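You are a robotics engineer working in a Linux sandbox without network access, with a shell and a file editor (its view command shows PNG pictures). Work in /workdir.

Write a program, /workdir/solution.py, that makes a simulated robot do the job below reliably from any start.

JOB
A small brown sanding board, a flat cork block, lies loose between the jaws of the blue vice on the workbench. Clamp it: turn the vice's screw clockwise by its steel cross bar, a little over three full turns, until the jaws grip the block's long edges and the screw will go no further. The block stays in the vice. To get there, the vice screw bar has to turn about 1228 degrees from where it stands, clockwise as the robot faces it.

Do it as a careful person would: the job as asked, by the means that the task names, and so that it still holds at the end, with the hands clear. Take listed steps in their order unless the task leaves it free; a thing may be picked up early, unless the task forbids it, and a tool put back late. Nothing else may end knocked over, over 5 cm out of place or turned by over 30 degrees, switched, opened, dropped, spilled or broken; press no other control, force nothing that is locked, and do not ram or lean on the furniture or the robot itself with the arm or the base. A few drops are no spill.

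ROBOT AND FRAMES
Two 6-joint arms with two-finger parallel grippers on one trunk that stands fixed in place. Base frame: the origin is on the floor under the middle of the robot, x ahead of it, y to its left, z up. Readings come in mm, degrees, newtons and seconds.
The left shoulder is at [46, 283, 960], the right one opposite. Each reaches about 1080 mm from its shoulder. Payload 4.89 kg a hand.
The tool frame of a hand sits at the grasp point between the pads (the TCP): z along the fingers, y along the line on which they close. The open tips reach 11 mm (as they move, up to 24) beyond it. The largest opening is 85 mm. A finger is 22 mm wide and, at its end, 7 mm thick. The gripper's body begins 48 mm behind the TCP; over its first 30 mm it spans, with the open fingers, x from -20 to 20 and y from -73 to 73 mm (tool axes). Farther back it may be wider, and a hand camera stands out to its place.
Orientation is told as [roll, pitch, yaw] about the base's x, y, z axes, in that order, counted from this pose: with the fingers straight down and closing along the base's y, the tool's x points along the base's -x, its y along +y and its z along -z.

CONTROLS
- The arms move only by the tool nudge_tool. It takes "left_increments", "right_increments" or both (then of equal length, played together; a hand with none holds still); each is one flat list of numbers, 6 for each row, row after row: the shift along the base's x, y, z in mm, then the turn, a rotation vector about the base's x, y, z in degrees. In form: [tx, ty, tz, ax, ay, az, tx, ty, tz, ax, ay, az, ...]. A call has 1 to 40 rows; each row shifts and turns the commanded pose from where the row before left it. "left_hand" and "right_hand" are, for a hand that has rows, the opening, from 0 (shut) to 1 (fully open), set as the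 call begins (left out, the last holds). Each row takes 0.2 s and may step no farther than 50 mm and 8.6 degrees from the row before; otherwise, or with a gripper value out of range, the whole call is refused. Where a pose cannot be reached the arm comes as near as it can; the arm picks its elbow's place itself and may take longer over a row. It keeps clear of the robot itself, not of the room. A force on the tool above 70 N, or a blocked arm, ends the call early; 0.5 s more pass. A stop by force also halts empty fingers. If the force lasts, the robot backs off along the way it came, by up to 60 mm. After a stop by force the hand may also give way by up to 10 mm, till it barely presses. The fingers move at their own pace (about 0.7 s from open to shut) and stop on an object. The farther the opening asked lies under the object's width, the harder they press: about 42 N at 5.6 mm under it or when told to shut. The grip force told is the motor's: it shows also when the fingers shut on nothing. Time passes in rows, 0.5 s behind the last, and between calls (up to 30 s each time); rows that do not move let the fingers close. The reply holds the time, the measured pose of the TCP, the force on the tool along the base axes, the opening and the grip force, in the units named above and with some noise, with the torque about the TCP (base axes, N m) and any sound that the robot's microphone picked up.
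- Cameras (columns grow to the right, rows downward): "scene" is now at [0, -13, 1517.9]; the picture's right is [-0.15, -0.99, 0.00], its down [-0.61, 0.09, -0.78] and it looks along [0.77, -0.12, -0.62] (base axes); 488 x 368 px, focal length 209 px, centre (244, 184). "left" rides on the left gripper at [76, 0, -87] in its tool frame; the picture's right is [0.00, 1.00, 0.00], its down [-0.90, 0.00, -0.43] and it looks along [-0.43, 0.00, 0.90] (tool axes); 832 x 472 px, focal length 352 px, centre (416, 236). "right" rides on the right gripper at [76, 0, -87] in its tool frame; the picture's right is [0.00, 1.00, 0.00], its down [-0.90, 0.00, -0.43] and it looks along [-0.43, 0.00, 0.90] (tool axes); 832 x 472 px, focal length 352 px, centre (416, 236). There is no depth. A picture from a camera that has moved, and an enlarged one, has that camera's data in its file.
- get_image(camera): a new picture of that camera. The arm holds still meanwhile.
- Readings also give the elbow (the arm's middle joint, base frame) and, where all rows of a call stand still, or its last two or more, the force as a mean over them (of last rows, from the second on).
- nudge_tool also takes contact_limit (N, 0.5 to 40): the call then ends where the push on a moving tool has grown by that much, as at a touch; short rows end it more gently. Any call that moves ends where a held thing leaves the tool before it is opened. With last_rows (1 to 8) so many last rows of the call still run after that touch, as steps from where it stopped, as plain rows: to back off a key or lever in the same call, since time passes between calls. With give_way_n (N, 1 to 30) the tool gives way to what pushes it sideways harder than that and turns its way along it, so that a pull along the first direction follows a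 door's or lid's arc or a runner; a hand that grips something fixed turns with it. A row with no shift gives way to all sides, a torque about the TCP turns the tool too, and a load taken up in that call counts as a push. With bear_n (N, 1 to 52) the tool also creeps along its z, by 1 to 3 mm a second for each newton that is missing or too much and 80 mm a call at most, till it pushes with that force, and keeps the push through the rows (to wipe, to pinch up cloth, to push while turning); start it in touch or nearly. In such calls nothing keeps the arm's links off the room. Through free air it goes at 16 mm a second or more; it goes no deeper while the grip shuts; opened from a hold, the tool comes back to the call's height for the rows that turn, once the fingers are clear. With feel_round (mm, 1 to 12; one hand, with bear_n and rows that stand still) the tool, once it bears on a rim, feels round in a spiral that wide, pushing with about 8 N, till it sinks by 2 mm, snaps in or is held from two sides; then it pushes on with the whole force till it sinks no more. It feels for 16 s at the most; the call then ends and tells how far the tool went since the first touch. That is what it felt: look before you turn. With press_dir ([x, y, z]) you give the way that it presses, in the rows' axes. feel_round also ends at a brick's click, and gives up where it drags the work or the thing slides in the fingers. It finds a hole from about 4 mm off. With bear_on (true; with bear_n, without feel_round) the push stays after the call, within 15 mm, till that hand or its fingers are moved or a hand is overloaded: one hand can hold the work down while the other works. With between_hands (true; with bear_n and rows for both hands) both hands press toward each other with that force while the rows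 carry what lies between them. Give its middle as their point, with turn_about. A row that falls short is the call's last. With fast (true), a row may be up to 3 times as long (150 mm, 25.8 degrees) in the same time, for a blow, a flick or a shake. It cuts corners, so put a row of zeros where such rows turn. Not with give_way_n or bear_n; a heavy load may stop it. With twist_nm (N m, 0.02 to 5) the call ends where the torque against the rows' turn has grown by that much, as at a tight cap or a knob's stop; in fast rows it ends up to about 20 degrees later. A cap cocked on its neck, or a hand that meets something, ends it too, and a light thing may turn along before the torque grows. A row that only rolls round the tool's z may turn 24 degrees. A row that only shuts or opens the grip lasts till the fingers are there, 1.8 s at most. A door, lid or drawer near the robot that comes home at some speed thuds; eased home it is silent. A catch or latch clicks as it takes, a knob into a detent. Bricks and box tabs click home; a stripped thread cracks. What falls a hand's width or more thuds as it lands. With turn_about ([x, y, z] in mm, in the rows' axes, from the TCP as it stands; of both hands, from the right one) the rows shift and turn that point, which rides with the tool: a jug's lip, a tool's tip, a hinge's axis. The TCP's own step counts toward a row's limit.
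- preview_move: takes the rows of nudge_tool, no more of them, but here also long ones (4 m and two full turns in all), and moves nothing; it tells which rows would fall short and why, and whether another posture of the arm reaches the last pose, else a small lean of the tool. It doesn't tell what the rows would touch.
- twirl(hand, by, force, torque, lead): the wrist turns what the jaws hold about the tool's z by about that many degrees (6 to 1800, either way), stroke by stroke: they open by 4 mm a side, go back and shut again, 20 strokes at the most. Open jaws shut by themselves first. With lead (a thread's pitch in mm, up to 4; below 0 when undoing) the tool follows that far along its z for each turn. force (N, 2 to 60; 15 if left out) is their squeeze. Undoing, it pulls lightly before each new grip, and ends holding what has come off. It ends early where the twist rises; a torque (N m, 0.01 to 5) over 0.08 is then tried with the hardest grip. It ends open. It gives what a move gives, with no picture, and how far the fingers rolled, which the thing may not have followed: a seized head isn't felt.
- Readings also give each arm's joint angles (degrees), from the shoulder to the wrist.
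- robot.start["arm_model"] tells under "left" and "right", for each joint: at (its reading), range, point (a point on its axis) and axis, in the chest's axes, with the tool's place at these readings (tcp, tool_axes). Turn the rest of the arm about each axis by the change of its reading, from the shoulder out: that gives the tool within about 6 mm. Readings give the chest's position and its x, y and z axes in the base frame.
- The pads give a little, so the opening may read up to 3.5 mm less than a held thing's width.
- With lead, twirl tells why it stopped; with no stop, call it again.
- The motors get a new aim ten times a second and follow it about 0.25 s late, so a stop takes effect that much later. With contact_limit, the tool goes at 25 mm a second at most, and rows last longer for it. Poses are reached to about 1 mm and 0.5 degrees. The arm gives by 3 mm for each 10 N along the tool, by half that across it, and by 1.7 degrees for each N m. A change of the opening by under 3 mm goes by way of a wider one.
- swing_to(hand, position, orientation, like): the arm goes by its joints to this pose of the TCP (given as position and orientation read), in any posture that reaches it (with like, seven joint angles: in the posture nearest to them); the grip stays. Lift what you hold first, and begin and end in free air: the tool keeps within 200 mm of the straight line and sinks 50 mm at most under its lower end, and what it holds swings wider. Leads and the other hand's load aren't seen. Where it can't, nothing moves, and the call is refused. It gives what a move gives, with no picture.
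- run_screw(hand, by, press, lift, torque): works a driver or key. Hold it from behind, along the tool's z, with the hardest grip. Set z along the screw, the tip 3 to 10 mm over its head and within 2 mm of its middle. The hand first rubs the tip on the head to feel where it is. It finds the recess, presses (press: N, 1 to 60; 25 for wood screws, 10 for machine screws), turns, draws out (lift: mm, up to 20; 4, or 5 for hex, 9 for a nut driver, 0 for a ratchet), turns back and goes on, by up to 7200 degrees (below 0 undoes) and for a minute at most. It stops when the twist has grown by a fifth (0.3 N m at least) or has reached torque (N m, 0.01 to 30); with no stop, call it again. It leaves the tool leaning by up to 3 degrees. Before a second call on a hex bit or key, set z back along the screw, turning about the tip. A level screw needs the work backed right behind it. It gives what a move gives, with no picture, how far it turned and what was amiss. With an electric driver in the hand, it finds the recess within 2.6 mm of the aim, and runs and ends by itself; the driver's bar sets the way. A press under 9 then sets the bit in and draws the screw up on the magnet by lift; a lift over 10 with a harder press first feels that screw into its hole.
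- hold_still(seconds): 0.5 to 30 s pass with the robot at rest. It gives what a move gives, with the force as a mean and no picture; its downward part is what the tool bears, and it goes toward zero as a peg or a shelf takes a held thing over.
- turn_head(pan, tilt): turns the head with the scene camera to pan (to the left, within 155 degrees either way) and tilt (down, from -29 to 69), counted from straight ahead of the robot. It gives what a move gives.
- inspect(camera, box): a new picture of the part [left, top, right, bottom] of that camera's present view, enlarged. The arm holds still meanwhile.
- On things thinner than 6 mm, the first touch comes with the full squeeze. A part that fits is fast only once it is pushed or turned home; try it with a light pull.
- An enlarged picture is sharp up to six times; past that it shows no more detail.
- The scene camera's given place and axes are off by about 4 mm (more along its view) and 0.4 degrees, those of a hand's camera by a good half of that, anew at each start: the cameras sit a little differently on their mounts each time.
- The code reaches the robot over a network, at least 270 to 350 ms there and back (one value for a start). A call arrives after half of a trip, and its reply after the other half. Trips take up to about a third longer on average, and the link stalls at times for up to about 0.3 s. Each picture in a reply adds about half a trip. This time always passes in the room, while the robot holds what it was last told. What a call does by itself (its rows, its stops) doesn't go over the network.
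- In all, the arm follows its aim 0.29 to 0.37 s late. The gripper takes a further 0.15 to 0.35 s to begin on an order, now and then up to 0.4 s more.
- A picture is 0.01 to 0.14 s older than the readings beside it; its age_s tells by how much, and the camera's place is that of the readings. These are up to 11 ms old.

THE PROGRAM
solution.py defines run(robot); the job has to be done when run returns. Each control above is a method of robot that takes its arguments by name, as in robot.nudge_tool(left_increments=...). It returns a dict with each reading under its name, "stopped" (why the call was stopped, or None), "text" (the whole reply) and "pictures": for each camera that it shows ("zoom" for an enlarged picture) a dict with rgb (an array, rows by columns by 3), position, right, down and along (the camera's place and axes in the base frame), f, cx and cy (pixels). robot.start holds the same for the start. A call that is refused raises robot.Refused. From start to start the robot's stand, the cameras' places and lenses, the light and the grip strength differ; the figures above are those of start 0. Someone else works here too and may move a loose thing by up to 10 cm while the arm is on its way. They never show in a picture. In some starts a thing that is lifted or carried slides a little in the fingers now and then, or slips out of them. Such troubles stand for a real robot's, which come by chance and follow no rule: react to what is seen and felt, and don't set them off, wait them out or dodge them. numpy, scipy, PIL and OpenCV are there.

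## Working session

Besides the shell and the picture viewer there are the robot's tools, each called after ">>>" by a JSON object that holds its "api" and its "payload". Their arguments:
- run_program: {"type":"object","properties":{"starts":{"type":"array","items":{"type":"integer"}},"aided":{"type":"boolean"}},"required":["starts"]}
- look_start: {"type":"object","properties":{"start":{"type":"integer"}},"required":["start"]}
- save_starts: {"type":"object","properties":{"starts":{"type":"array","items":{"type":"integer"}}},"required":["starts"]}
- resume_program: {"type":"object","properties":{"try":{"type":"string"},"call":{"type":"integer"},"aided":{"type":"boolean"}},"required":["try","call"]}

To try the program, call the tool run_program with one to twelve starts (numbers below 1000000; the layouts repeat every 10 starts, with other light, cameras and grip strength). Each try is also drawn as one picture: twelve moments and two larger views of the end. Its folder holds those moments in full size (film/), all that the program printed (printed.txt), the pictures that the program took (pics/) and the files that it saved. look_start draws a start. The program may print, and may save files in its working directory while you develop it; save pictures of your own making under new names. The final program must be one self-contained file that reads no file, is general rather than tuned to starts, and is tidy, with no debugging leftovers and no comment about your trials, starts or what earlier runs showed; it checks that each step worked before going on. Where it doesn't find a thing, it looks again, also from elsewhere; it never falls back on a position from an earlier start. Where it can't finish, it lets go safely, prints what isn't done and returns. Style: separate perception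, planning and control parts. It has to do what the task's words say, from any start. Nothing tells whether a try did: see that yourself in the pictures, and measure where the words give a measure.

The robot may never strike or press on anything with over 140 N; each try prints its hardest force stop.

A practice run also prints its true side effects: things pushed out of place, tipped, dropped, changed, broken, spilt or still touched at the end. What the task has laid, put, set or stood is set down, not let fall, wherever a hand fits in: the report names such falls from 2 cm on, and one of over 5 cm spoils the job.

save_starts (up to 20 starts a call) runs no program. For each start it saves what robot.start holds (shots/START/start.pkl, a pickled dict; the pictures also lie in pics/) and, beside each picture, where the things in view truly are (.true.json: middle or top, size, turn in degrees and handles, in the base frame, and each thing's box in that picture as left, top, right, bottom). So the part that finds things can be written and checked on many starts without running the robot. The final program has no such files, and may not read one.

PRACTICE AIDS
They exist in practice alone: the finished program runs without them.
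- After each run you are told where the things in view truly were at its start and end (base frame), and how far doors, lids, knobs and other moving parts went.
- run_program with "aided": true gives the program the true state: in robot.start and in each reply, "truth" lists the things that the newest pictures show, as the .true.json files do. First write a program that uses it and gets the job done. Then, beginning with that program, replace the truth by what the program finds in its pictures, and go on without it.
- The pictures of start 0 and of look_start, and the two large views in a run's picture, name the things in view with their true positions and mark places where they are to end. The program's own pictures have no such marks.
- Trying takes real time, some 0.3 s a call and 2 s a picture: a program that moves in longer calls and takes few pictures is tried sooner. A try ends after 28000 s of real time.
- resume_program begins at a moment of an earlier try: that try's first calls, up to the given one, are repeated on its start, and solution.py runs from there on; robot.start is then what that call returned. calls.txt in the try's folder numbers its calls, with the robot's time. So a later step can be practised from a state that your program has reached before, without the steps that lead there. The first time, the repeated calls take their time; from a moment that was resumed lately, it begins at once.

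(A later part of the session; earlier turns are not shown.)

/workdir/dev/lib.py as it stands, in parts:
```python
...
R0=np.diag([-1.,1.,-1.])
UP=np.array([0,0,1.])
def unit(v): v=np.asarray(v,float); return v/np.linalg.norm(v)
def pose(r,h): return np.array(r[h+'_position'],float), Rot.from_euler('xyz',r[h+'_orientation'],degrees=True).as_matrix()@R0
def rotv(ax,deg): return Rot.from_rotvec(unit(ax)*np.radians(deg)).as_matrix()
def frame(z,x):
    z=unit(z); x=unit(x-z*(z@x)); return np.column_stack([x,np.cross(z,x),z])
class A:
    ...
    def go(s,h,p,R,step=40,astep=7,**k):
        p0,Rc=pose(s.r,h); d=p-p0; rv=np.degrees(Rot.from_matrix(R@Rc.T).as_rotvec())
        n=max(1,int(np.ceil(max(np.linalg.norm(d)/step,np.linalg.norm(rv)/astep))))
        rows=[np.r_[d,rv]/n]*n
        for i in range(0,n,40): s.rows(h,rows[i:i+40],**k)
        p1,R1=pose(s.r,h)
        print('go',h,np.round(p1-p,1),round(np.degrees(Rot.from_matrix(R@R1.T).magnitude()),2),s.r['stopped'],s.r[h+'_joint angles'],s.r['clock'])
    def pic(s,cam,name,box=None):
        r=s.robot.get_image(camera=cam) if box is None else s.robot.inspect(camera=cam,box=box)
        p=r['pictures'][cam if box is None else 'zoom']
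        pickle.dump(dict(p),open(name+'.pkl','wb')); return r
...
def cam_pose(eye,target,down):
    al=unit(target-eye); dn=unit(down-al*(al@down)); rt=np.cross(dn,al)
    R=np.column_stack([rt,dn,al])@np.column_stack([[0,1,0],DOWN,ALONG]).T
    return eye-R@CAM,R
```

View /workdir/runs/003_start0/film.png

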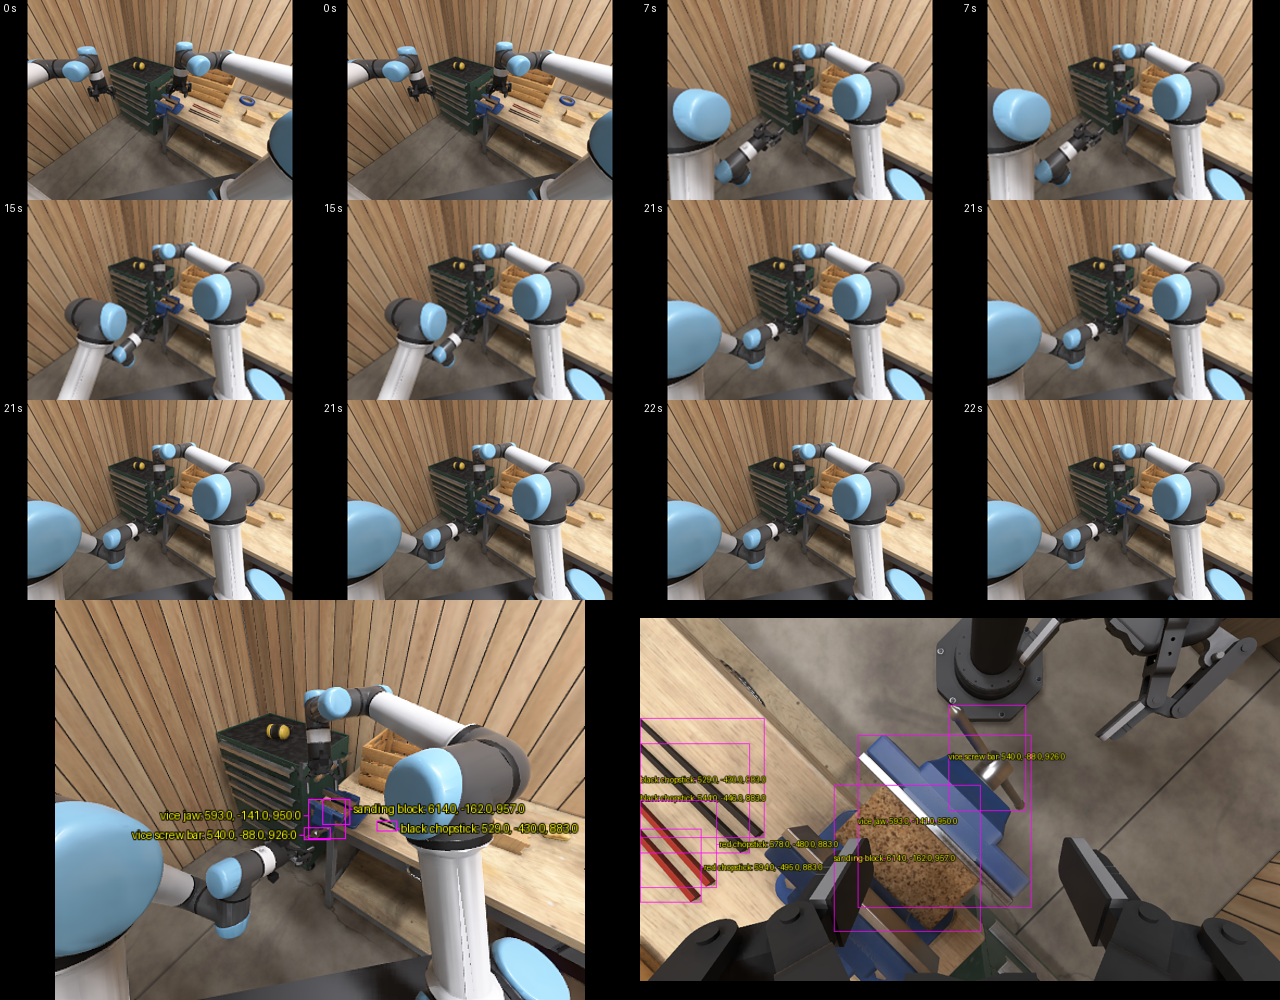

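```bash
cd /workdir; cat > dev/grid.py <<'E'
import sys,cv2,numpy as np
out,cols,w=sys.argv[1],int(sys.argv[2]),int(sys.argv[3])
ims=[cv2.imread(f) for f in sys.argv[4:]]
ims=[cv2.resize(i,(w,int(i.shape[0]*w/i.shape[1])),interpolation=cv2.INTER_AREA) for i in ims]
rows=[]
for k in range(0,len(ims),cols):
    r=ims[k:k+cols]; h=max(i.shape[0] for i in r)
    r=[np.pad(i,((0,h-i.shape[0]),(0,0),(0,0))) for i in r]
    while len(r)<cols: r.append(np.zeros_like(r[0]))
    rows.append(np.hstack(r))
cv2.imwrite(out,np.vstack(rows))
E
P=runs/003_start0/pics; python3 dev/grid.py dev/g.png 2 832 $P/002_right.png $P/003_zoom.png $P/007_left.png $P/009_left.png $P/013_left.png $P/016_left.png; cat $P/003_zoom.json $P/017_zoom.json; python3 -c "
import cv2
for f in ['003','010','017']: print(cv2.imread('$P/'+f+'_zoom.png').shape)"
```

```text
{"position": [567.8, -116.4, 1185.7], "right": [-0.0003, 1.0, -0.0021], "down": [1.0, 0.0003, -0.0015], "along": [-0.0015, -0.0021, -1.0], "f": 976.7, "cx": 416.0, "cy": 238.8, "age_s": 0.026}{"position": [397.8, 53.0, 927.7], "right": [0.7085, 0.7057, 0.0033], "down": [0.0003, -0.0049, 1.0], "along": [0.7057, -0.7085, -0.0037], "f": 415.6, "cx": 416.0, "cy": 236.0, "age_s": 0.028}(472, 832, 3)
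(472, 832, 3)
(472, 832, 3)
```

View /workdir/dev/g.png

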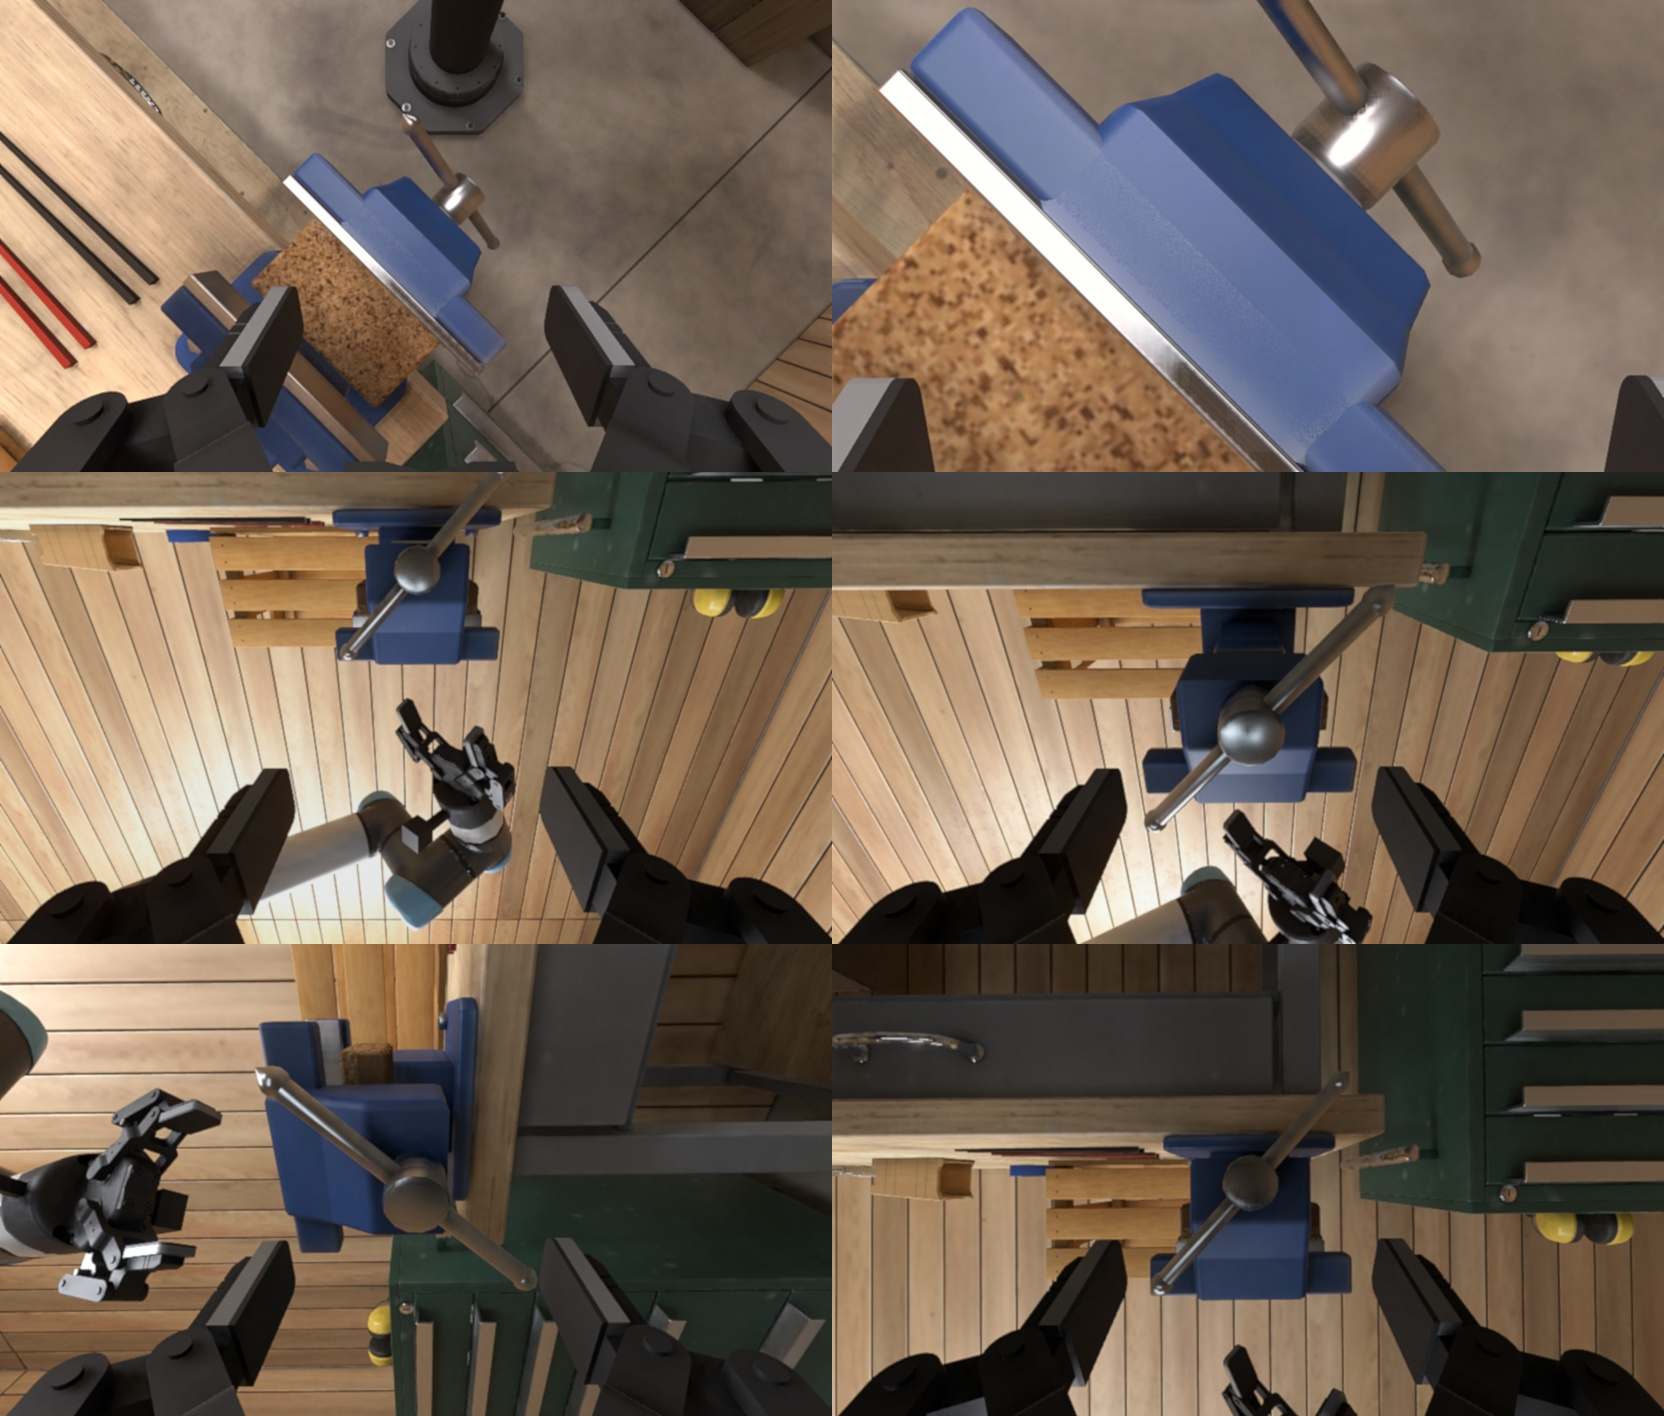

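View /workdir/runs/003_start0/pics/017_zoom.png

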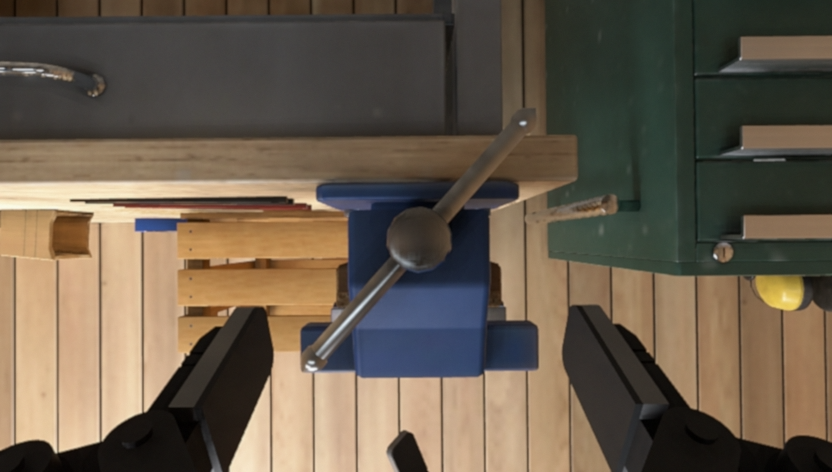

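```bash
cd /workdir; cat > dev/kin.py <<'E'
import pickle,numpy as np
from lib import *
from scipy.optimize import least_squares
S=pickle.load(open('/workdir/shots/0/start.pkl','rb'))
def fk(q,h='left',pts=False):
    M=S['arm_model'][h]; R=np.eye(3); t=np.zeros(3); P=[]
    for i in range(7):
        ax=np.array(M['axis'][i]); p=np.array(M['point'][i])
        P.append(R@p+t+[0,0,960])
        if i==2: continue
        Ri=rotv(ax,q[i]-M['at'][i]); t=t+R@(p-Ri@p); R=R@Ri
    out=R@np.array(M['tcp'])+t+[0,0,960], R@np.array(M['tool_axes']).T
    return (out+(np.array(P),)) if pts else out
def ik(p,R,q0,h='left'):
    def f(q):
        a,B=fk(q,h); return np.r_[a-p,200*Rot.from_matrix(B@R.T).as_rotvec(),q[2]]
    s=least_squares(f,q0); return s.x,s.cost
if __name__=='__main__':
    np.set_printoptions(precision=0,suppress=True,linewidth=200)
    print(fk([28.4, 52.9, 0.0, 122.0, 264.6, 73.6, 0.1]))
    n=unit([-1,1,0]);u=unit([1,1,0])
    for c in ([540,-88,926],[540,-17,926],[505,-52,926]):
        c=np.array(c)
        for q0 in ([28.4, 52.9, 0.0, 122.0, 264.6, 73.6, 0.1],[50,30,0,120,70,-90,0]):
            print(c)
            for d in (15,50,120):
                Q=[]
                for th in range(0,360,30):
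                    p=c+n*d+50*(np.cos(np.radians(th))*u+np.sin(np.radians(th))*UP)
                    q,co=ik(p,frame(-n,-UP if q0[5]>0 else UP),q0); Q.append(q)
                Q=np.array(Q); print(d,Q.min(0),Q.max(0),co, fk(Q[0],pts=True)[2][3:].ravel())
E
python3 dev/kin.py
```

```text
(array([497., -46., 925.]), array([[-0.,  1.,  1.],
       [ 0.,  1., -1.],
       [-1., -0., -0.]]))
[540 -88 926]
15 [ 23.  47.  -0. 112. 253.  68.   0.] [ 37.  61.   0. 117. 263.  82.   0.] 3.9437589869105627e-26 [ 372.  277. 1210.  444.  246.  826.  394.  129.  826.  464.   58.  926.]
50 [ 22.  45.  -0. 117. 258.  67.   0.] [ 36.  61.   0. 123. 268.  81.   0.] 3.5056015013120174e-26 [ 373.  289. 1215.  416.  272.  826.  369.  154.  826.  440.   83.  926.]
120 [ 17.  44.  -0. 128. 268.  62.   0.] [ 34.  62.   0. 134. 279.  79.   0.] 1.0456236654193278e-21 [ 383.  317. 1217.  355.  325.  826.  319.  203.  826.  390.  133.  926.]
[540 -88 926]
15 [ 23.  21.  -0. 115.  46. -82.  -0.] [ 37.  33.   0. 118.  61. -68.   0.] 8.465508198360899e-26 [ 230.  339. 1341.  444.  246. 1026.  394.  129. 1026.  464.   58.  926.]
50 [ 22.  17.  -0. 121.  48. -81.  -0.] [ 36.  30.   0. 124.  64. -67.   0.] 8.093670135170358e-26 [ 212.  352. 1351.  416.  272. 1026.  369.  154. 1026.  440.   83.  926.]
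120 [ 17.   8.  -0. 132.  51. -79.  -0.] [ 34.  25.   0. 136.  71. -62.  -0.] 2.4554375812380477e-23 [ 172.  380. 1368.  355.  325. 1026.  319.  203. 1026.  390.  133.  926.]
[540 -17 926]
15 [ 14.  45.  -0. 120. 260.  59.   0.] [ 28.  61.   0. 125. 270.  73.   0.] 3.791250678053463e-23 [ 388.  332. 1216.  424.  323.  826.  394.  200.  826.  464.  129.  926.]
50 [ 11.  44.  -0. 125. 265.  56.   0.] [ 26.  61.   0. 131. 276.  71.   0.] 4.831206613660617e-22 [ 391.  350. 1218.  393.  350.  826.  369.  225.  826.  440.  154.  926.]
120 [  3.  44.  -0. 135. 276.  48.   0.] [ 21.  64.   0. 142. 289.  66.   0.] 2.144078502528044e-26 [ 403.  398. 1210.  325.  401.  826.  319.  274.  826.  390.  204.  926.]
[540 -17 926]
15 [ 14.  15.  -0. 124.  49. -73.  -0.] [ 28.  29.   0. 127.  65. -59.  -0.] 5.557707499491275e-26 [ 215.  375. 1353.  424.  323. 1026.  394.  200. 1026.  464.  129.  926.]
50 [ 11.  11.  -0. 129.  50. -71.  -0.] [ 26.  26.   0. 132.  69. -56.  -0.] 2.9997386288044626e-22 [ 194.  387. 1362.  393.  350. 1026.  369.  225. 1026.  440.  154.  926.]
120 [  3.   2.  -0. 140.  52. -66.  -0.] [ 21.  22.   0. 144.  75. -48.  -0.] 6.586485269852286e-25 [ 148.  409. 1376.  325.  401. 1026.  319.  274. 1026.  390.  204.  926.]
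[505 -52 926]
15 [ 21.  45.  -0. 120. 260.  66.   0.] [ 35.  61.   0. 125. 270.  80.   0.] 9.093964586240459e-26 [ 375.  295. 1217.  403.  284.  826.  359.  165.  826.  429.   94.  926.]
50 [ 18.  44.  -0. 125. 265.  63.   0.] [ 34.  61.   0. 131. 276.  79.   0.] 3.087532865385578e-25 [ 379.  309. 1218.  373.  311.  826.  334.  190.  826.  405.  119.  926.]
120 [ 11.  44.  -0. 135. 276.  56.   0.] [ 32.  64.   0. 142. 289.  77.   0.] 9.444460564414602e-26 [ 398.  347. 1207.  309.  364.  826.  284.  239.  826.  355.  169.  926.]
[505 -52 926]
15 [ 21.  15.  -0. 124.  49. -80.  -0.] [ 35.  29.   0. 127.  65. -66.  -0.] 1.0806095529447905e-25 [ 204.  359. 1355.  403.  284. 1026.  359.  165. 1026.  429.   94.  926.]
50 [ 18.  11.  -0. 129.  50. -79.  -0.] [ 34.  26.   0. 132.  69. -63.  -0.] 4.120824356804982e-24 [ 184.  372. 1364.  373.  311. 1026.  334.  190. 1026.  405.  119.  926.]
120 [ 11.   2.  -0. 140.  52. -77.  -0.] [ 32.  21.   0. 144.  75. -56.  -0.] 2.690304523355815e-27 [ 138.  398. 1377.  309.  364. 1026.  284.  239. 1026.  355.  169.  926.]
```

```bash
cd /workdir; cat > dev/sw.py <<'E'
from kin import *
np.set_printoptions(precision=0,suppress=True,linewidth=200)
n=unit([-1,1,0])
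for i in range(10):
    s=pickle.load(open(f'/workdir/shots/{i}/start.pkl','rb'))
    c=np.array([[540,-88,926],[540,-17,926],[505,-52,926]][i%3])
    q0=np.array(s['left_joint angles'])
    q1,_=ik(c+n*150+UP*100,frame(-n,UP),[50,30,0,120,70,-90,0])
    P=np.array([fk(q0+(q1-q0)*t)[0] for t in np.linspace(0,1,9)])
    d=unit(P[-1]-P[0]); off=np.linalg.norm(np.cross(P-P[0],d),axis=1)
    print(i,q1,off.max().round(),P[2],P[4],P[6],s['right_position'])
E
python3 dev/sw.py
cat dev/lib.py > solution.py; cat >> solution.py <<'E'
def eul(R): return [float(v) for v in Rot.from_matrix(R@R0.T).as_euler('xyz',degrees=True)]
def run(robot):
    a=A(robot)
    def tr(r,name='vice screw bar'):
        T=r['truth']; T=T['things'] if isinstance(T,dict) else T
        return [t for t in T if t['name']==name][0]
    b=tr(robot.start)
    c=np.array(b['pivot'])*0.+np.array(b['centre']); n=unit(b['axis']); u=np.cross(UP,n)
    p,R=cam_pose(c-n*70+UP*330,c-n*70,np.array([1.,0,0]))
    a.go('right',p,R); r=a.pic('right','top')
    a.r=robot.swing_to(hand='left',position=[float(v) for v in c+n*150+UP*100],orientation=eul(frame(-n,UP)),like=[20,10,0,135,60,-65,0])
    print(a.r['text'])
    a.pic('left','f0')
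    a.go('left',c+n*100,frame(-n,UP)); a.pic('left','f1')
    a.go('left',c+n*100,rotv(n,90)@frame(-n,UP)); a.pic('left','f2')
    def gp(th,d,r=48):
        e=rotv(-n,th)@UP
        return c+n*d+e*r, frame(-n,e)
    # bar end at clockwise angle th from straight up
    e=unit(-0.663*unit([1,1,0])+0.749*UP); th=np.degrees(np.arctan2(np.cross(UP,e)@-n,UP@e)); print('th',th)
    th0=th; turned=0
    for k in range(8):
        adv=-turned/60
        t0=th
        p,R=gp(th,50+adv); a.go('left',p,R,left_hand=0.45)
        p,R=gp(th,14+adv); a.go('left',p,R,step=10)
        a.rows('left',[[0]*6]*3); f0=np.array(a.r['left_force']); m0=np.array(a.r['left_torque'])
        a.rows('left',[[0]*6]*4,left_hand=0.0); print('grip',a.r['left_gripper_width'],a.r['left_grasp_force'],a.r['left_force'],a.r['left_torque'],f0,m0)
        if k==0: a.pic('left','g0'); a.pic('right','g0r')
        end=90; stop=False
        while th<end-0.1:
            dth=min(30 if turned<1170 else 5,end-th); m=int(np.ceil(dth/7.5)); rows=[]
            for j in range(m):
                p0,_=gp(th,14-turned/60); th+=dth/m; turned+=dth/m; p1,_=gp(th,14-turned/60)
                rows.append(np.r_[p1-p0,-n*dth/m])
            if turned>1170: rows+=[[0]*6]*3
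            r=a.rows('left',rows); P,Rr=pose(r,'left')
            F=np.array(r['left_force'])-f0; M=np.array(r['left_torque'])-m0
            tq=(M+np.cross((P-c)/1000,F))@n
            pe,Re=gp(th,14-turned/60)
            try: now=3828-tr(r)['now']
            except Exception: now=None
            print(round(turned),now,'tq %.2f'%tq,'F',np.round(Rr.T@F,1),'M',np.round(Rr.T@M,2),'dp',np.round(Rr.T@(P-pe),1),r['left_gripper_width'],r['stopped'],r['clock'])
            if abs(tq)>2.5 and turned>1170 or r['stopped']: stop=True; break
        a.rows('left',[[0]*6]*4,left_hand=0.45)
        p,R=gp(th,50-turned/60); a.go('left',p,R,step=20)
        r=a.pic('right','s%d'%k); print(tr(r)['now'],tr(r,'sanding block')['centre'],tr(r,'vice jaw')['now'])
        if stop: break
        rows=[np.r_[0,0,0,n*7.5]]*24
        p1,R1=gp(th-180,50-turned/60)
        rows=[np.r_[(p1-p)/24,n*7.5]]*24
        a.rows('left',rows); th-=180
    a.go('left',c+n*100,frame(-n,UP)); a.pic('left','e1')
    a.pic('right','e2')
E
```

```text
0 [ 23.  -2.   0. 134.  41. -68.  -0.] 126.0 [ 437.   61. 1062.] [ 368.  -42. 1118.] [ 398.  -60. 1123.] [520.4, -207.2, 1105.0]
1 [  7. -11.  -0. 141.  40. -52.  -0.] 142.0 [ 381.  151. 1107.] [ 351.   49. 1129.] [ 393.   28. 1121.] [534.7, -168.4, 1143.6]
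2 [ 18. -11.   0. 141.  40. -63.  -0.] 136.0 [ 445.   84. 1079.] [ 366.  -14. 1125.] [ 380.  -27. 1127.] [570.0, -255.0, 1057.0]
3 [ 23.  -2.   0. 134.  41. -68.  -0.] 166.0 [ 386.   28. 1090.] [ 330.  -60. 1135.] [ 380.  -70. 1131.] [631.8, -362.5, 1108.7]
4 [  7. -11.  -0. 141.  40. -52.  -0.] 107.0 [ 513.  199. 1078.] [ 442.   72. 1113.] [ 437.   38. 1115.] [547.8, -117.7, 1101.1]
5 [ 18. -11.   0. 141.  40. -63.  -0.] 120.0 [ 468.  113. 1062.] [ 384.    1. 1115.] [ 389.  -19. 1122.] [514.3, -222.9, 1110.3]
6 [ 23.  -2.   0. 134.  41. -68.  -0.] 178.0 [ 391.   39. 1120.] [ 339.  -55. 1154.] [ 386.  -68. 1140.] [621.9, -295.3, 1130.6]
7 [  7. -11.  -0. 141.  40. -52.  -0.] 111.0 [ 526.  166. 1069.] [ 445.   53. 1109.] [ 437.   28. 1115.] [539.1, -153.6, 1073.5]
8 [ 18. -11.   0. 141.  40. -63.  -0.] 172.0 [ 382.   52. 1113.] [ 321.  -31. 1146.] [ 359.  -37. 1135.] [536.8, -160.4, 1144.5]
9 [ 23.  -2.   0. 134.  41. -68.  -0.] 164.0 [ 386.   27. 1086.] [ 329.  -61. 1132.] [ 380.  -71. 1130.] [584.1, -335.2, 1082.6]
```

>>> {"api": "run_program", "payload": {"starts": [0], "aided": true}}

```text
start 0: the program ran to its end; ended at 238 s after 125 calls; force stops 0; side effects: none; picture: runs/004_start0/film.png
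truly, at the start (base frame, mm): vice screw bar middle [540.0, -88.0, 926.0], turned to 3828.0 degrees (shut 0.0, open 200.0); sanding block middle [614.0, -162.0, 957.0], turned 45.0 degrees; vice jaw middle [593.0, -141.0, 950.0], slid to 63.8 (shut 0.0, open 80.0); black chopstick middle [529.0, -430.0, 883.0], turned -133.0 degrees; black chopstick middle [544.0, -446.0, 883.0], turned -134.0 degrees; red chopstick middle [578.0, -480.0, 883.0], turned -137.0 degrees; red chopstick middle [594.0, -495.0, 883.0], turned -138.0 degrees
truly, at the end (base frame, mm): vice screw bar middle [555.0, -102.0, 926.0], turned to 2610.6 degrees (shut 0.0, open 200.0); sanding block middle [622.0, -170.0, 957.0], turned 45.0 degrees; vice jaw middle [607.0, -155.0, 950.0], slid to 43.5 (shut 0.0, open 80.0); black chopstick middle [529.0, -430.0, 883.0], turned -133.0 degrees; black chopstick middle [544.0, -446.0, 883.0], turned -134.0 degrees; red chopstick middle [578.0, -480.0, 883.0], turned -137.0 degrees; red chopstick middle [594.0, -495.0, 883.0], turned -138.0 degrees
truly, parts that move: vice screw bar turns from 0 (shut) to 200 (open) degrees: 3828 at the start, 2610.6 to 3828.4 on the way, 2610.6 at the end; vice jaw slides from 0 (shut) to 80 (open) mm: 63.8 at the start, 43.5 to 63.8 on the way, 43.5 at the end
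2.7, 24.4, 0.0, 120.3, 54.4, -67.9, 89.6] 177.4
go left [ 0.5 -0.9 -0.4] 0.17 None [24.7, 28.1, 0.0, 114.1, 52.3, -69.8, 90.1] 179.2
grip 9.5 41.9 [-1.4, 0.1, 2.3] [-0.08, 0.02, 0.24] [ 0.6 -0.2 -0.4] [0.   0.01 0.01]
978 977.3000000000002 tq 0.05 F [1.1 2.6 2.8] M [ 0.07 -0.03 -0.18] dp [-0.1 -0.5  0.9] 9.5 None 184.8
1008 1007.4000000000001 tq 0.13 F [ 2.2 -1.4 -0.2] M [ 0.14  0.09 -0.06] dp [-0.1 -0.7  0.9] 9.5 None 186.6
1038 1037.5 tq 0.03 F [0.2 0.4 2.3] M [ 0.2   0.1  -0.04] dp [-0.3 -0.8  1. ] 9.5 None 188.3
1068 1067.6 tq 0.11 F [ 3.  -1.   0.9] M [-0.09 -0.12 -0.06] dp [-0.4 -0.6  0.9] 9.5 None 190.1
1098 1097.6 tq 0.09 F [ 1.2 -2.6 -0.7] M [0.11 0.13 0.03] dp [-0.7 -0.6  1. ] 9.5 None 192.0
1128 1127.9 tq 0.09 F [-2.5 -4.5 -2.4] M [0.17 0.12 0.13] dp [-0.6 -0.6  1. ] 9.5 None 193.8
go left [ 0.4 -0.9  0.5] 0.25 None [36.1, 25.3, 0.0, 119.1, 54.6, -81.2, -89.9] 197.4
2700.1 [622.0, -170.0, 957.0] 45.0
go left [-0.1 -0.2  0.6] 0.14 None [23.0, 24.7, 0.0, 119.9, 54.5, -68.1, 89.9] 204.8
go left [0.3 1.7 0. ] 0.14 None [24.5, 28.1, 0.0, 113.9, 52.1, -69.6, 89.9] 206.6
grip 9.6 41.7 [-0.1, 0.9, 2.6] [-0.12, 0.05, -0.55] [-0.3  0.1  0.5] [0.01 0.   0.01]
1158 1157.1999999999998 tq 0.05 F [ 4.3  3.3 -0.4] M [ 0.    0.23 -0.21] dp [ 1.4 -0.7 -1.1] 9.8 None 212.1
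1188 1187.6 tq 0.09 F [ 6.3  2.2 -2.1] M [-0.1  -0.16 -0.2 ] dp [ 1.5 -0.3 -1.1] 9.6 None 214.5
1193 1192.4 tq 0.09 F [ 3.6  1.9 -2. ] M [-0.1  -0.45 -0.18] dp [ 1.6 -0.6 -1.2] 9.8 None 216.2
1198 1197.4 tq 0.11 F [ 3.4  3.1 -2.9] M [-0.03  0.53 -0.27] dp [ 1.3 -0.6 -1.1] 9.8 None 217.9
1203 1202.6999999999998 tq 0.13 F [ 6.1 -1.1 -1.4] M [-0.06  0.05 -0.08] dp [ 1.5 -0.4 -0.9] 9.5 None 219.7
1208 1207.6 tq 0.19 F [7.3 1.4 0.2] M [ 0.04 -0.06 -0.26] dp [ 1.4 -0.5 -0.9] 9.5 None 221.7
1213 1211.9 tq 0.50 F [ 6.2 -1.1  1.4] M [-0.05 -0.33 -0.44] dp [ 1.2 -1.2 -0.8] 10.0 None 223.4
1218 1214.8000000000002 tq 1.01 F [ 5.1 -2.2  0.4] M [ 0.07  0.03 -0.91] dp [ 1.1 -3.  -0.9] 10.3 None 225.1
1223 1216.1 tq 1.61 F [  4.4 -11.7  -0.6] M [ 0.37  0.51 -1.07] dp [ 0.5 -5.9 -0.8] 11.6 None 226.8
1228 1216.8000000000002 tq 2.11 F [  4.3 -23.8  -1.8] M [ 0.58  0.52 -1.03] dp [-0.3 -9.4 -0.9] 13.8 None 228.6
1233 1217.4 tq 2.63 F [  0.6 -31.   -1.1] M [ 0.58  0.29 -1.2 ] dp [ -1.4 -12.9  -0.7] 15.1 None 230.3
go left [-8.1 -8.5 -2. ] 0.17 None [32.6, 19.8, 0.0, 117.7, 47.4, -77.5, -14.9] 234.4
2610.6 [622.0, -170.0, 957.0] 43.5
go left [-0.3 -0.3 -1. ] 0.1 None [26.2, 18.3, 0.0, 131.4, 59.7, -71.1, 0.0] 236.5
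```

```bash
cd /workdir; head -60 runs/004_start0/printed.txt; ls runs/004_start0/pics | grep png | tr '\n' ' '
```

```text
go right [-1.6  0.2  0.7] 0.51 None [12.5, 33.6, 0.0, 42.7, 51.8, 84.9, 11.3] 1.6
clock: 6.4
left_position: [434.1, 18.3, 1025.7]
left_orientation: [-95.7, 89.9, 39.3]
left_force: [-0.2, -0.7, -0.3]
left_torque: [0.0, 0.02, 0.05]
left_gripper_width: 85.2
left_grasp_force: 0.0
left_joint angles: [22.8, -2.4, 0.0, 133.8, 41.4, -67.9, -0.1]
left_elbow: [41.1, 416.7, 1384.4]
right_position: [619.9, -138.0, 1145.0]
right_orientation: [-0.1, 25.3, 0.0]
right_force: [0.0, 0.9, 0.6]
right_torque: [0.01, 0.0, 0.01]
right_gripper_width: 84.9
right_grasp_force: 0.1
right_joint angles: [12.3, 33.9, 0.0, 42.4, 51.4, 84.8, 11.2]
right_elbow: [287.7, -364.5, 1311.6]
chest position: [-0.2, -0.1, 959.9]
chest axes: [[1.0, 0.0, 0.0], [0.0, 1.0, 0.0], [0.0, 0.0, 1.0]]
head pan, tilt: [-8.6, 38.5]
go left [-1.2 -1.3 -0.7] 0.1 None [26.4, 18.3, 0.0, 131.4, 59.7, -71.5, -0.1] 8.5
go left [1.4 0.9 1.6] 0.14 None [25.9, 17.9, 0.0, 131.3, 59.1, -70.9, 90.1] 12.6
th 41.51461925097801
go left [-0.5  0.6 -0. ] 0.14 None [33.1, 18.5, 0.0, 121.5, 49.9, -78.1, -41.5] 17.8
go left [-0.2 -0.2  0.4] 0.29 None [34.2, 22.3, 0.0, 115.4, 47.5, -79.1, -41.4] 19.6
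grip 9.8 41.4 [0.1, 0.1, 0.4] [0.34, 0.24, 0.34] [0.  0.7 0. ] [0.   0.03 0.02]
30 29.199999999999818 tq 0.03 F [-1.  -1.4 -2. ] M [0.09 0.05 0.04] dp [ 0.1 -0.8 -0.1] 9.8 None 26.2
48 47.69999999999982 tq 0.07 F [-0.6 -1.7 -3.7] M [0.24 0.   0.01] dp [ 0.2 -0.5 -0.2] 9.8 None 27.8
go left [ 1.2 -1.9 -2. ] 0.47 None [35.5, 23.9, 0.0, 121.8, 55.5, -80.2, -90.3] 32.4
3780.2 [615.0, -163.0, 957.0] 63.0
go left [-0.4 -0.6 -0.1] 0.35 None [22.1, 23.2, 0.0, 123.0, 56.5, -67.3, 89.9] 39.8
go left [ 1.1 -0.2 -0.4] 0.33 None [23.6, 26.6, 0.0, 116.6, 53.0, -68.3, 90.1] 41.6
grip 9.8 42.0 [0.0, 0.5, 2.8] [-0.14, 0.0, -0.26] [ 0.4  0.6 -0.2] [-0.01 -0.01  0.02]
78 77.69999999999982 tq -0.02 F [3.  0.7 0.7] M [ 0.19  0.16 -0.02] dp [ 1.2 -0.2  1.1] 9.8 None 47.5
108 107.69999999999982 tq 0.07 F [ 4.  -0.1  0.8] M [ 0.18 -0.03 -0.06] dp [ 0.9 -0.3  1. ] 9.8 None 49.2
138 137.80000000000018 tq 0.10 F [ 1.8 -0.5  4.5] M [ 0.16  0.02 -0.08] dp [ 0.7 -0.3  0.7] 9.8 None 50.9
168 168.0 tq 0.04 F [ 4.2 -0.4  0.6] M [ 0.04 -0.29 -0.03] dp [ 0.7 -0.4  1. ] 9.8 None 52.6
198 197.5999999999999 tq 0.15 F [ 4.7 -2.  -2.3] M [ 0.08  0.12 -0.06] dp [ 0.5 -0.6  0.9] 9.8 None 54.4
228 227.69999999999982 tq 0.05 F [0.6 1.5 0.7] M [ 0.03  0.23 -0.13] dp [ 0.3 -0.7  0.9] 9.8 None 56.2
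go left [-0.8  0.6 -1.3] 0.35 None [35.7, 23.8, 0.0, 121.8, 55.4, -80.8, -90.3] 59.8
3600.4 [617.0, -165.0, 957.0] 60.0
go left [-0.5 -0.6 -0.3] 0.3 None [22.3, 23.4, 0.0, 122.5, 56.0, -67.5, 89.9] 67.2
go left [0.2 0.7 1.1] 0.37 None [24.0, 26.5, 0.0, 116.3, 52.6, -69.3, 90.0] 69.0
grip 9.6 42.0 [-0.6, 0.1, -0.6] [0.08, -0.08, 0.24] [0.4 0.3 0.1] [-0.01  0.    0.  ]
258 257.5999999999999 tq 0.06 F [ 0.4 -2.5 -1.5] M [ 0.14 -0.25  0.07] dp [ 1.  -0.2 -0.2] 9.6 None 74.7
288 287.5999999999999 tq 0.04 F [1.6 0.4 1.9] M [ 0.09 -0.13 -0.06] dp [ 1.  -0.2 -0.1] 9.6 None 76.4
318 317.5999999999999 tq 0.01 F [3.4 2.7 0.3] M [ 0.01  0.37 -0.14] dp [ 1.  -0.4 -0.1] 9.6 None 78.2
348 347.5999999999999 tq 0.07 F [3.1 0.6 0.9] M [-0.02 -0.35 -0.1 ] dp [ 0.7 -0.7 -0. ] 9.6 None 80.0
378 377.4000000000001 tq 0.08 F [2.1 2.9 0.3] M [ 0.17  0.17 -0.22] dp [ 0.6 -0.7 -0.1] 9.6 None 81.8
408 407.8000000000002 tq 0.07 F [ 3.9 -0.6 -2.9] M [ 0.01  0.08 -0.04] dp [ 0.2 -0.4 -0.2] 9.6 None 83.5
go left [0.5 0.5 0.8] 0.37 None [35.5, 23.9, 0.0, 121.1, 54.9, -80.4, -89.7] 87.0
3420.1 [619.0, -167.0, 957.0] 57.0
go left [0.2 0.1 0. ] 0.36 None [22.1, 23.5, 0.0, 121.8, 54.9, -67.0, 89.8] 94.4
go left [-1.3 -0.5  0.4] 0.44 None [24.4, 27.0, 0.0, 115.9, 53.0, -69.8, 89.7] 96.2
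grip 9.7 42.0 [-0.4, 0.3, 0.0] [0.08, 0.18, -0.05] [ 0.1 -0.1 -0.2] [ 0.03 -0.02  0.02]
438 438.0999999999999 tq 0.16 F [-4.7 -2.9  1.3] M [ 0.01  0.09 -0.02] dp [-1.3  0.3 -0.5] 9.7 None 102.0
468 468.4000000000001 tq 0.12 F [-1.1 -3.9 -0.3] M [ 0.06 -0.19  0.06] dp [-1.1  0.3 -0.6] 9.7 None 103.7
000_left.png 000_right.png 000_scene.png 002_right.png 005_left.png 007_left.png 010_left.png 017_left.png 018_right.png 024_right.png 042_right.png 060_right.png 078_right.png 096_right.png 113_right.png 129_right.png 151_right.png 153_left.png 154_right.png 
```

View /workdir/runs/004_start0/film.png

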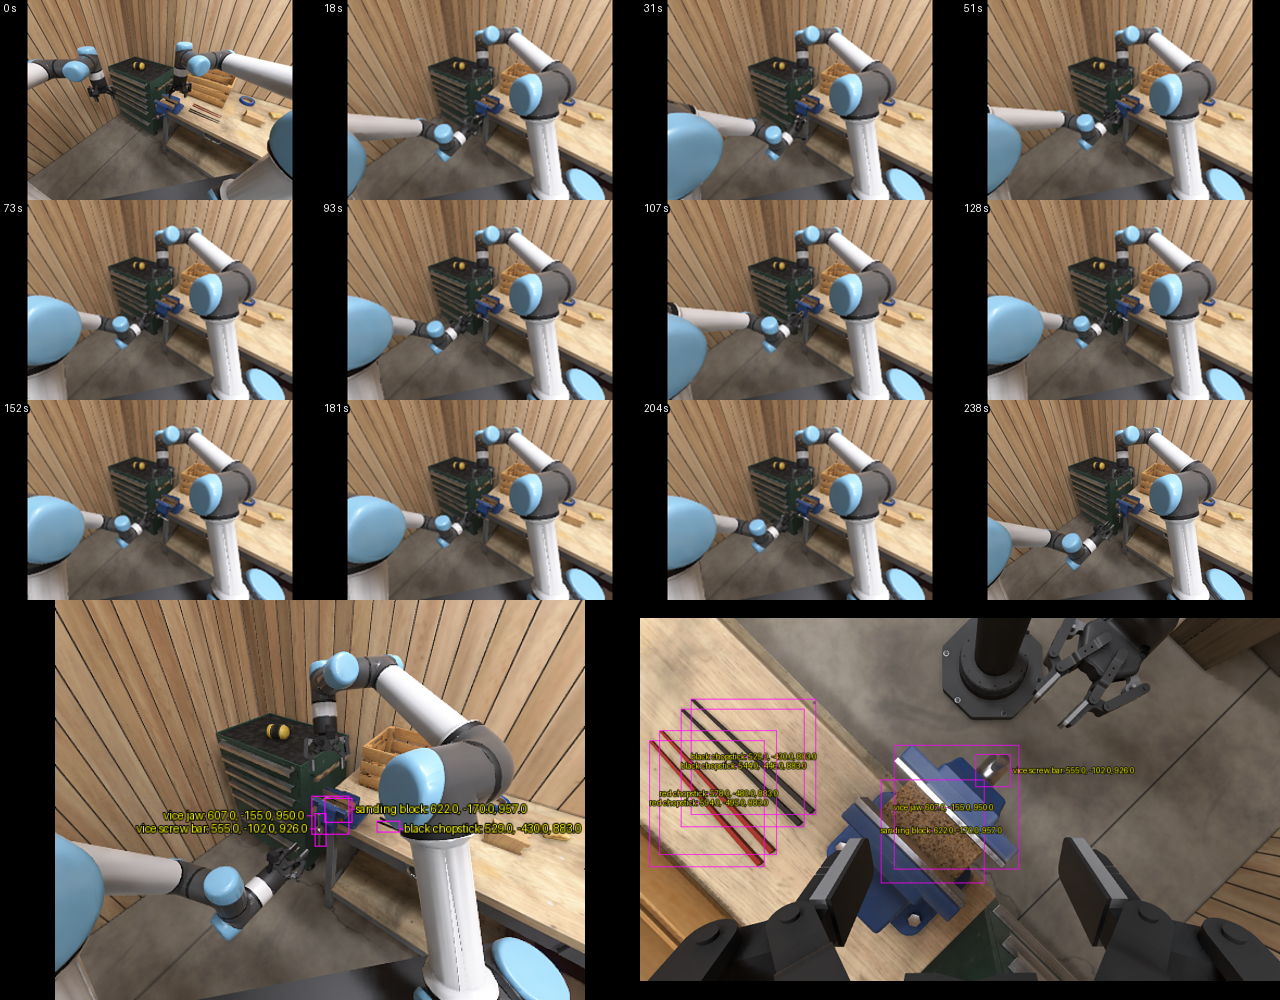

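```bash
cd /workdir; tail -5 runs/004_start0/calls.txt; cat dev/lib.py > solution.py; cat >> solution.py <<'E'
def run(robot):
    a=A(robot)
    def tr(r,name='vice screw bar'):
        T=r['truth']; T=T['things'] if isinstance(T,dict) else T
        return [t for t in T if t['name']==name][0]
    a.rows('left',[[0]*6])
    n=unit([-1,1,0]); c=np.array([540,-88,926.])-n*20.3
    def gp(th,d,r=58):
        e=rotv(-n,th)@UP
        return c+n*d+e*r, frame(-n,e)
    th=41.5+1217.4-1260
    p,R=gp(th,50); a.go('left',p,R,left_hand=0.45)
    p,R=gp(th,12); a.go('left',p,R,step=10)
    a.rows('left',[[0]*6]*3); f0=np.array(a.r['left_force']); m0=np.array(a.r['left_torque'])
    a.rows('left',[[0]*6]*4,left_hand=0.0); print('grip',a.r['left_gripper_width'],a.r['left_grasp_force'],a.r['left_force'],a.r['left_torque'],f0,m0)
    t=unit(gp(th+1,12)[0]-gp(th,12)[0])
    def rep():
        r=a.r;P,Rr=pose(r,'left')
        F=np.array(r['left_force'])-f0; M=np.array(r['left_torque'])-m0
        tq=(M+np.cross((P-c)/1000,F))@n
        print(round(3828-tr(r)['now'],1),'tq %.2f'%tq,'F',np.round(Rr.T@F,1),'M',np.round(Rr.T@M,2),'dp',np.round(Rr.T@(P-p),1),r['left_gripper_width'],r['stopped'],r['clock'])
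        return np.linalg.norm(F)
    for k in range(14):
        a.rows('left',[np.r_[t*2,0,0,0]]+[[0]*6]*3)
        if rep()>55: break
    for k in range(4):
        a.r=robot.hold_still(seconds=5); rep()
    a.pic('left','push'); a.pic('right','pushr')
    a.rows('left',[np.r_[-t*2,0,0,0]]*5); rep()
    a.rows('left',[[0]*6]*4,left_hand=0.6); rep()
    p,R=gp(th,60); a.go('left',p,R,step=20)
    for k in range(2):
        a.r=robot.hold_still(seconds=15); rep()
E
```

```text
121 234.4 s nudge_tool
122 234.8 s get_image
123 236.5 s nudge_tool
124 236.8 s get_image
125 237.3 s get_image
```

>>> {"api": "resume_program", "payload": {"try": "runs/004_start0", "call": 125, "aided": true}}

```text
start 0: the program ran to its end; ended at 326 s after 28 calls; force stops 0; side effects: none; picture: runs/005_start0/film.png
truly, at the start (base frame, mm): vice screw bar middle [540.0, -88.0, 926.0], turned to 3828.0 degrees (shut 0.0, open 200.0); sanding block middle [614.0, -162.0, 957.0], turned 45.0 degrees; vice jaw middle [593.0, -141.0, 950.0], slid to 63.8 (shut 0.0, open 80.0); black chopstick middle [529.0, -430.0, 883.0], turned -133.0 degrees; black chopstick middle [544.0, -446.0, 883.0], turned -134.0 degrees; red chopstick middle [578.0, -480.0, 883.0], turned -137.0 degrees; red chopstick middle [594.0, -495.0, 883.0], turned -138.0 degrees
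truly, at the end (base frame, mm): vice screw bar middle [555.0, -102.0, 926.0], turned to 2610.2 degrees (shut 0.0, open 200.0); sanding block middle [622.0, -170.0, 957.0], turned 45.0 degrees; vice jaw middle [607.0, -155.0, 950.0], slid to 43.5 (shut 0.0, open 80.0); black chopstick middle [529.0, -430.0, 883.0], turned -133.0 degrees; black chopstick middle [544.0, -446.0, 883.0], turned -134.0 degrees; red chopstick middle [578.0, -480.0, 883.0], turned -137.0 degrees; red chopstick middle [594.0, -495.0, 883.0], turned -138.0 degrees
truly, parts that move: vice screw bar turns from 0 (shut) to 200 (open) degrees: 3828 at the start, 2610.2 to 3828.5 on the way, 2610.2 at the end; vice jaw slides from 0 (shut) to 80 (open) mm: 63.8 at the start, 43.5 to 63.8 on the way, 43.5 at the end
go left [ 0.2 -1.1  1.1] 0.28 None [29.4, 18.0, 0.0, 117.4, 45.4, -74.6, 1.3] 235.9
go left [-0.4  0.1 -0.4] 0.29 None [30.7, 22.2, 0.0, 111.3, 43.5, -75.9, 1.3] 237.6
grip 9.5 41.6 [-1.7, -0.8, 0.7] [-0.18, -0.49, -0.05] [-0.5 -0.3 -0.4] [-0.01 -0.04  0.  ]
1217.4 tq -0.20 F [ 0.  -1.8  3.6] M [ 0.1  -0.57  0.3 ] dp [-0.2  0.5 -0.3] 9.5 None 243.5
1217.4 tq 0.33 F [  0.  -10.1  -0.9] M [0.01 0.14 0.25] dp [-0.2  0.5 -0.3] 9.5 None 245.2
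1217.4 tq 0.48 F [  1.2 -13.3   1.6] M [ 0.17 -0.54  0.29] dp [-0.2  0.5 -0.2] 9.5 None 247.0
1217.4 tq 0.86 F [  1.4 -18.4   1.3] M [0.15 0.48 0.2 ] dp [-0.2  0.6 -0.3] 9.5 None 248.8
1217.4 tq 1.09 F [  0.7 -22.8   1. ] M [0.2  0.34 0.23] dp [-0.2  0.6 -0.3] 9.5 None 250.6
1217.4 tq 1.41 F [  1.4 -28.6  -0.1] M [0.23 0.37 0.24] dp [-0.2  0.7 -0.3] 9.5 None 252.3
1217.4 tq 1.52 F [  2.  -30.   -1.5] M [0.28 0.46 0.2 ] dp [-0.2  0.8 -0.3] 9.5 None 254.1
1217.4 tq 1.90 F [  1.  -37.3  -0.2] M [0.33 0.42 0.24] dp [-0.2  0.8 -0.3] 9.5 None 255.8
1217.4 tq 2.24 F [  1.2 -42.9  -0.8] M [0.4  0.44 0.23] dp [-0.2  0.7 -0.3] 9.5 None 257.6
1217.4 tq 2.37 F [  0.8 -46.1   3.4] M [ 0.61 -0.5   0.32] dp [-0.3  0.7 -0.3] 9.5 None 259.3
1217.5 tq 2.82 F [  1.  -53.3   2.1] M [0.48 0.41 0.25] dp [-0.2  0.9 -0.3] 9.5 None 261.1
1217.6 tq 2.94 F [  0.7 -56.3   1.5] M [0.55 0.45 0.29] dp [-0.2  1.  -0.4] 9.5 None 262.9
1217.6 tq 2.88 F [  1.2 -55.5   0.5] M [ 0.63 -0.06  0.34] dp [-0.2  1.  -0.5] 9.5 None 268.8
1217.7 tq 2.87 F [  1.  -55.    2.3] M [ 0.58 -0.07  0.32] dp [-0.2  1.1 -0.6] 9.5 None 274.7
1217.7 tq 2.81 F [  0.9 -55.7   0.7] M [ 0.63 -0.05  0.41] dp [-0.2  1.2 -0.5] 9.5 None 280.6
1217.8 tq 2.86 F [  1.1 -55.7   0.7] M [0.5  0.44 0.34] dp [-0.2  1.2 -0.5] 9.5 None 286.6
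1217.8 tq 1.45 F [ -0.1 -31.3   2. ] M [ 0.48 -0.16  0.36] dp [-0.2  0.9 -0.6] 9.5 None 289.6
1217.8 tq -0.02 F [0.4 0.4 0.5] M [ 0.   -0.04  0.  ] dp [-0.3  0.9 -0.6] 51.5 None 292.8
go left [ -9.1 -10.4  -0.9] 1.34 None [30.0, 17.2, 0.0, 119.1, 46.5, -73.7, 1.5] 294.3
1217.8 tq 0.03 F [ 0.1 -0.1  0.5] M [-0.01 -0.06 -0.03] dp [-1.2 13.9  1.1] 51.5 None 310.1
1217.8 tq 0.04 F [ 0.9 -0.2  0.5] M [ 0.   -0.05 -0.02] dp [-1.2 13.9  1.1] 51.5 None 325.9
```

```bash
cd /workdir; P=runs/004_start0/pics; python3 dev/grid.py dev/g.png 2 832 $P/002_right.png $P/005_left.png $P/007_left.png $P/017_left.png $P/153_left.png $P/154_right.png
```

```text
(no output)
```

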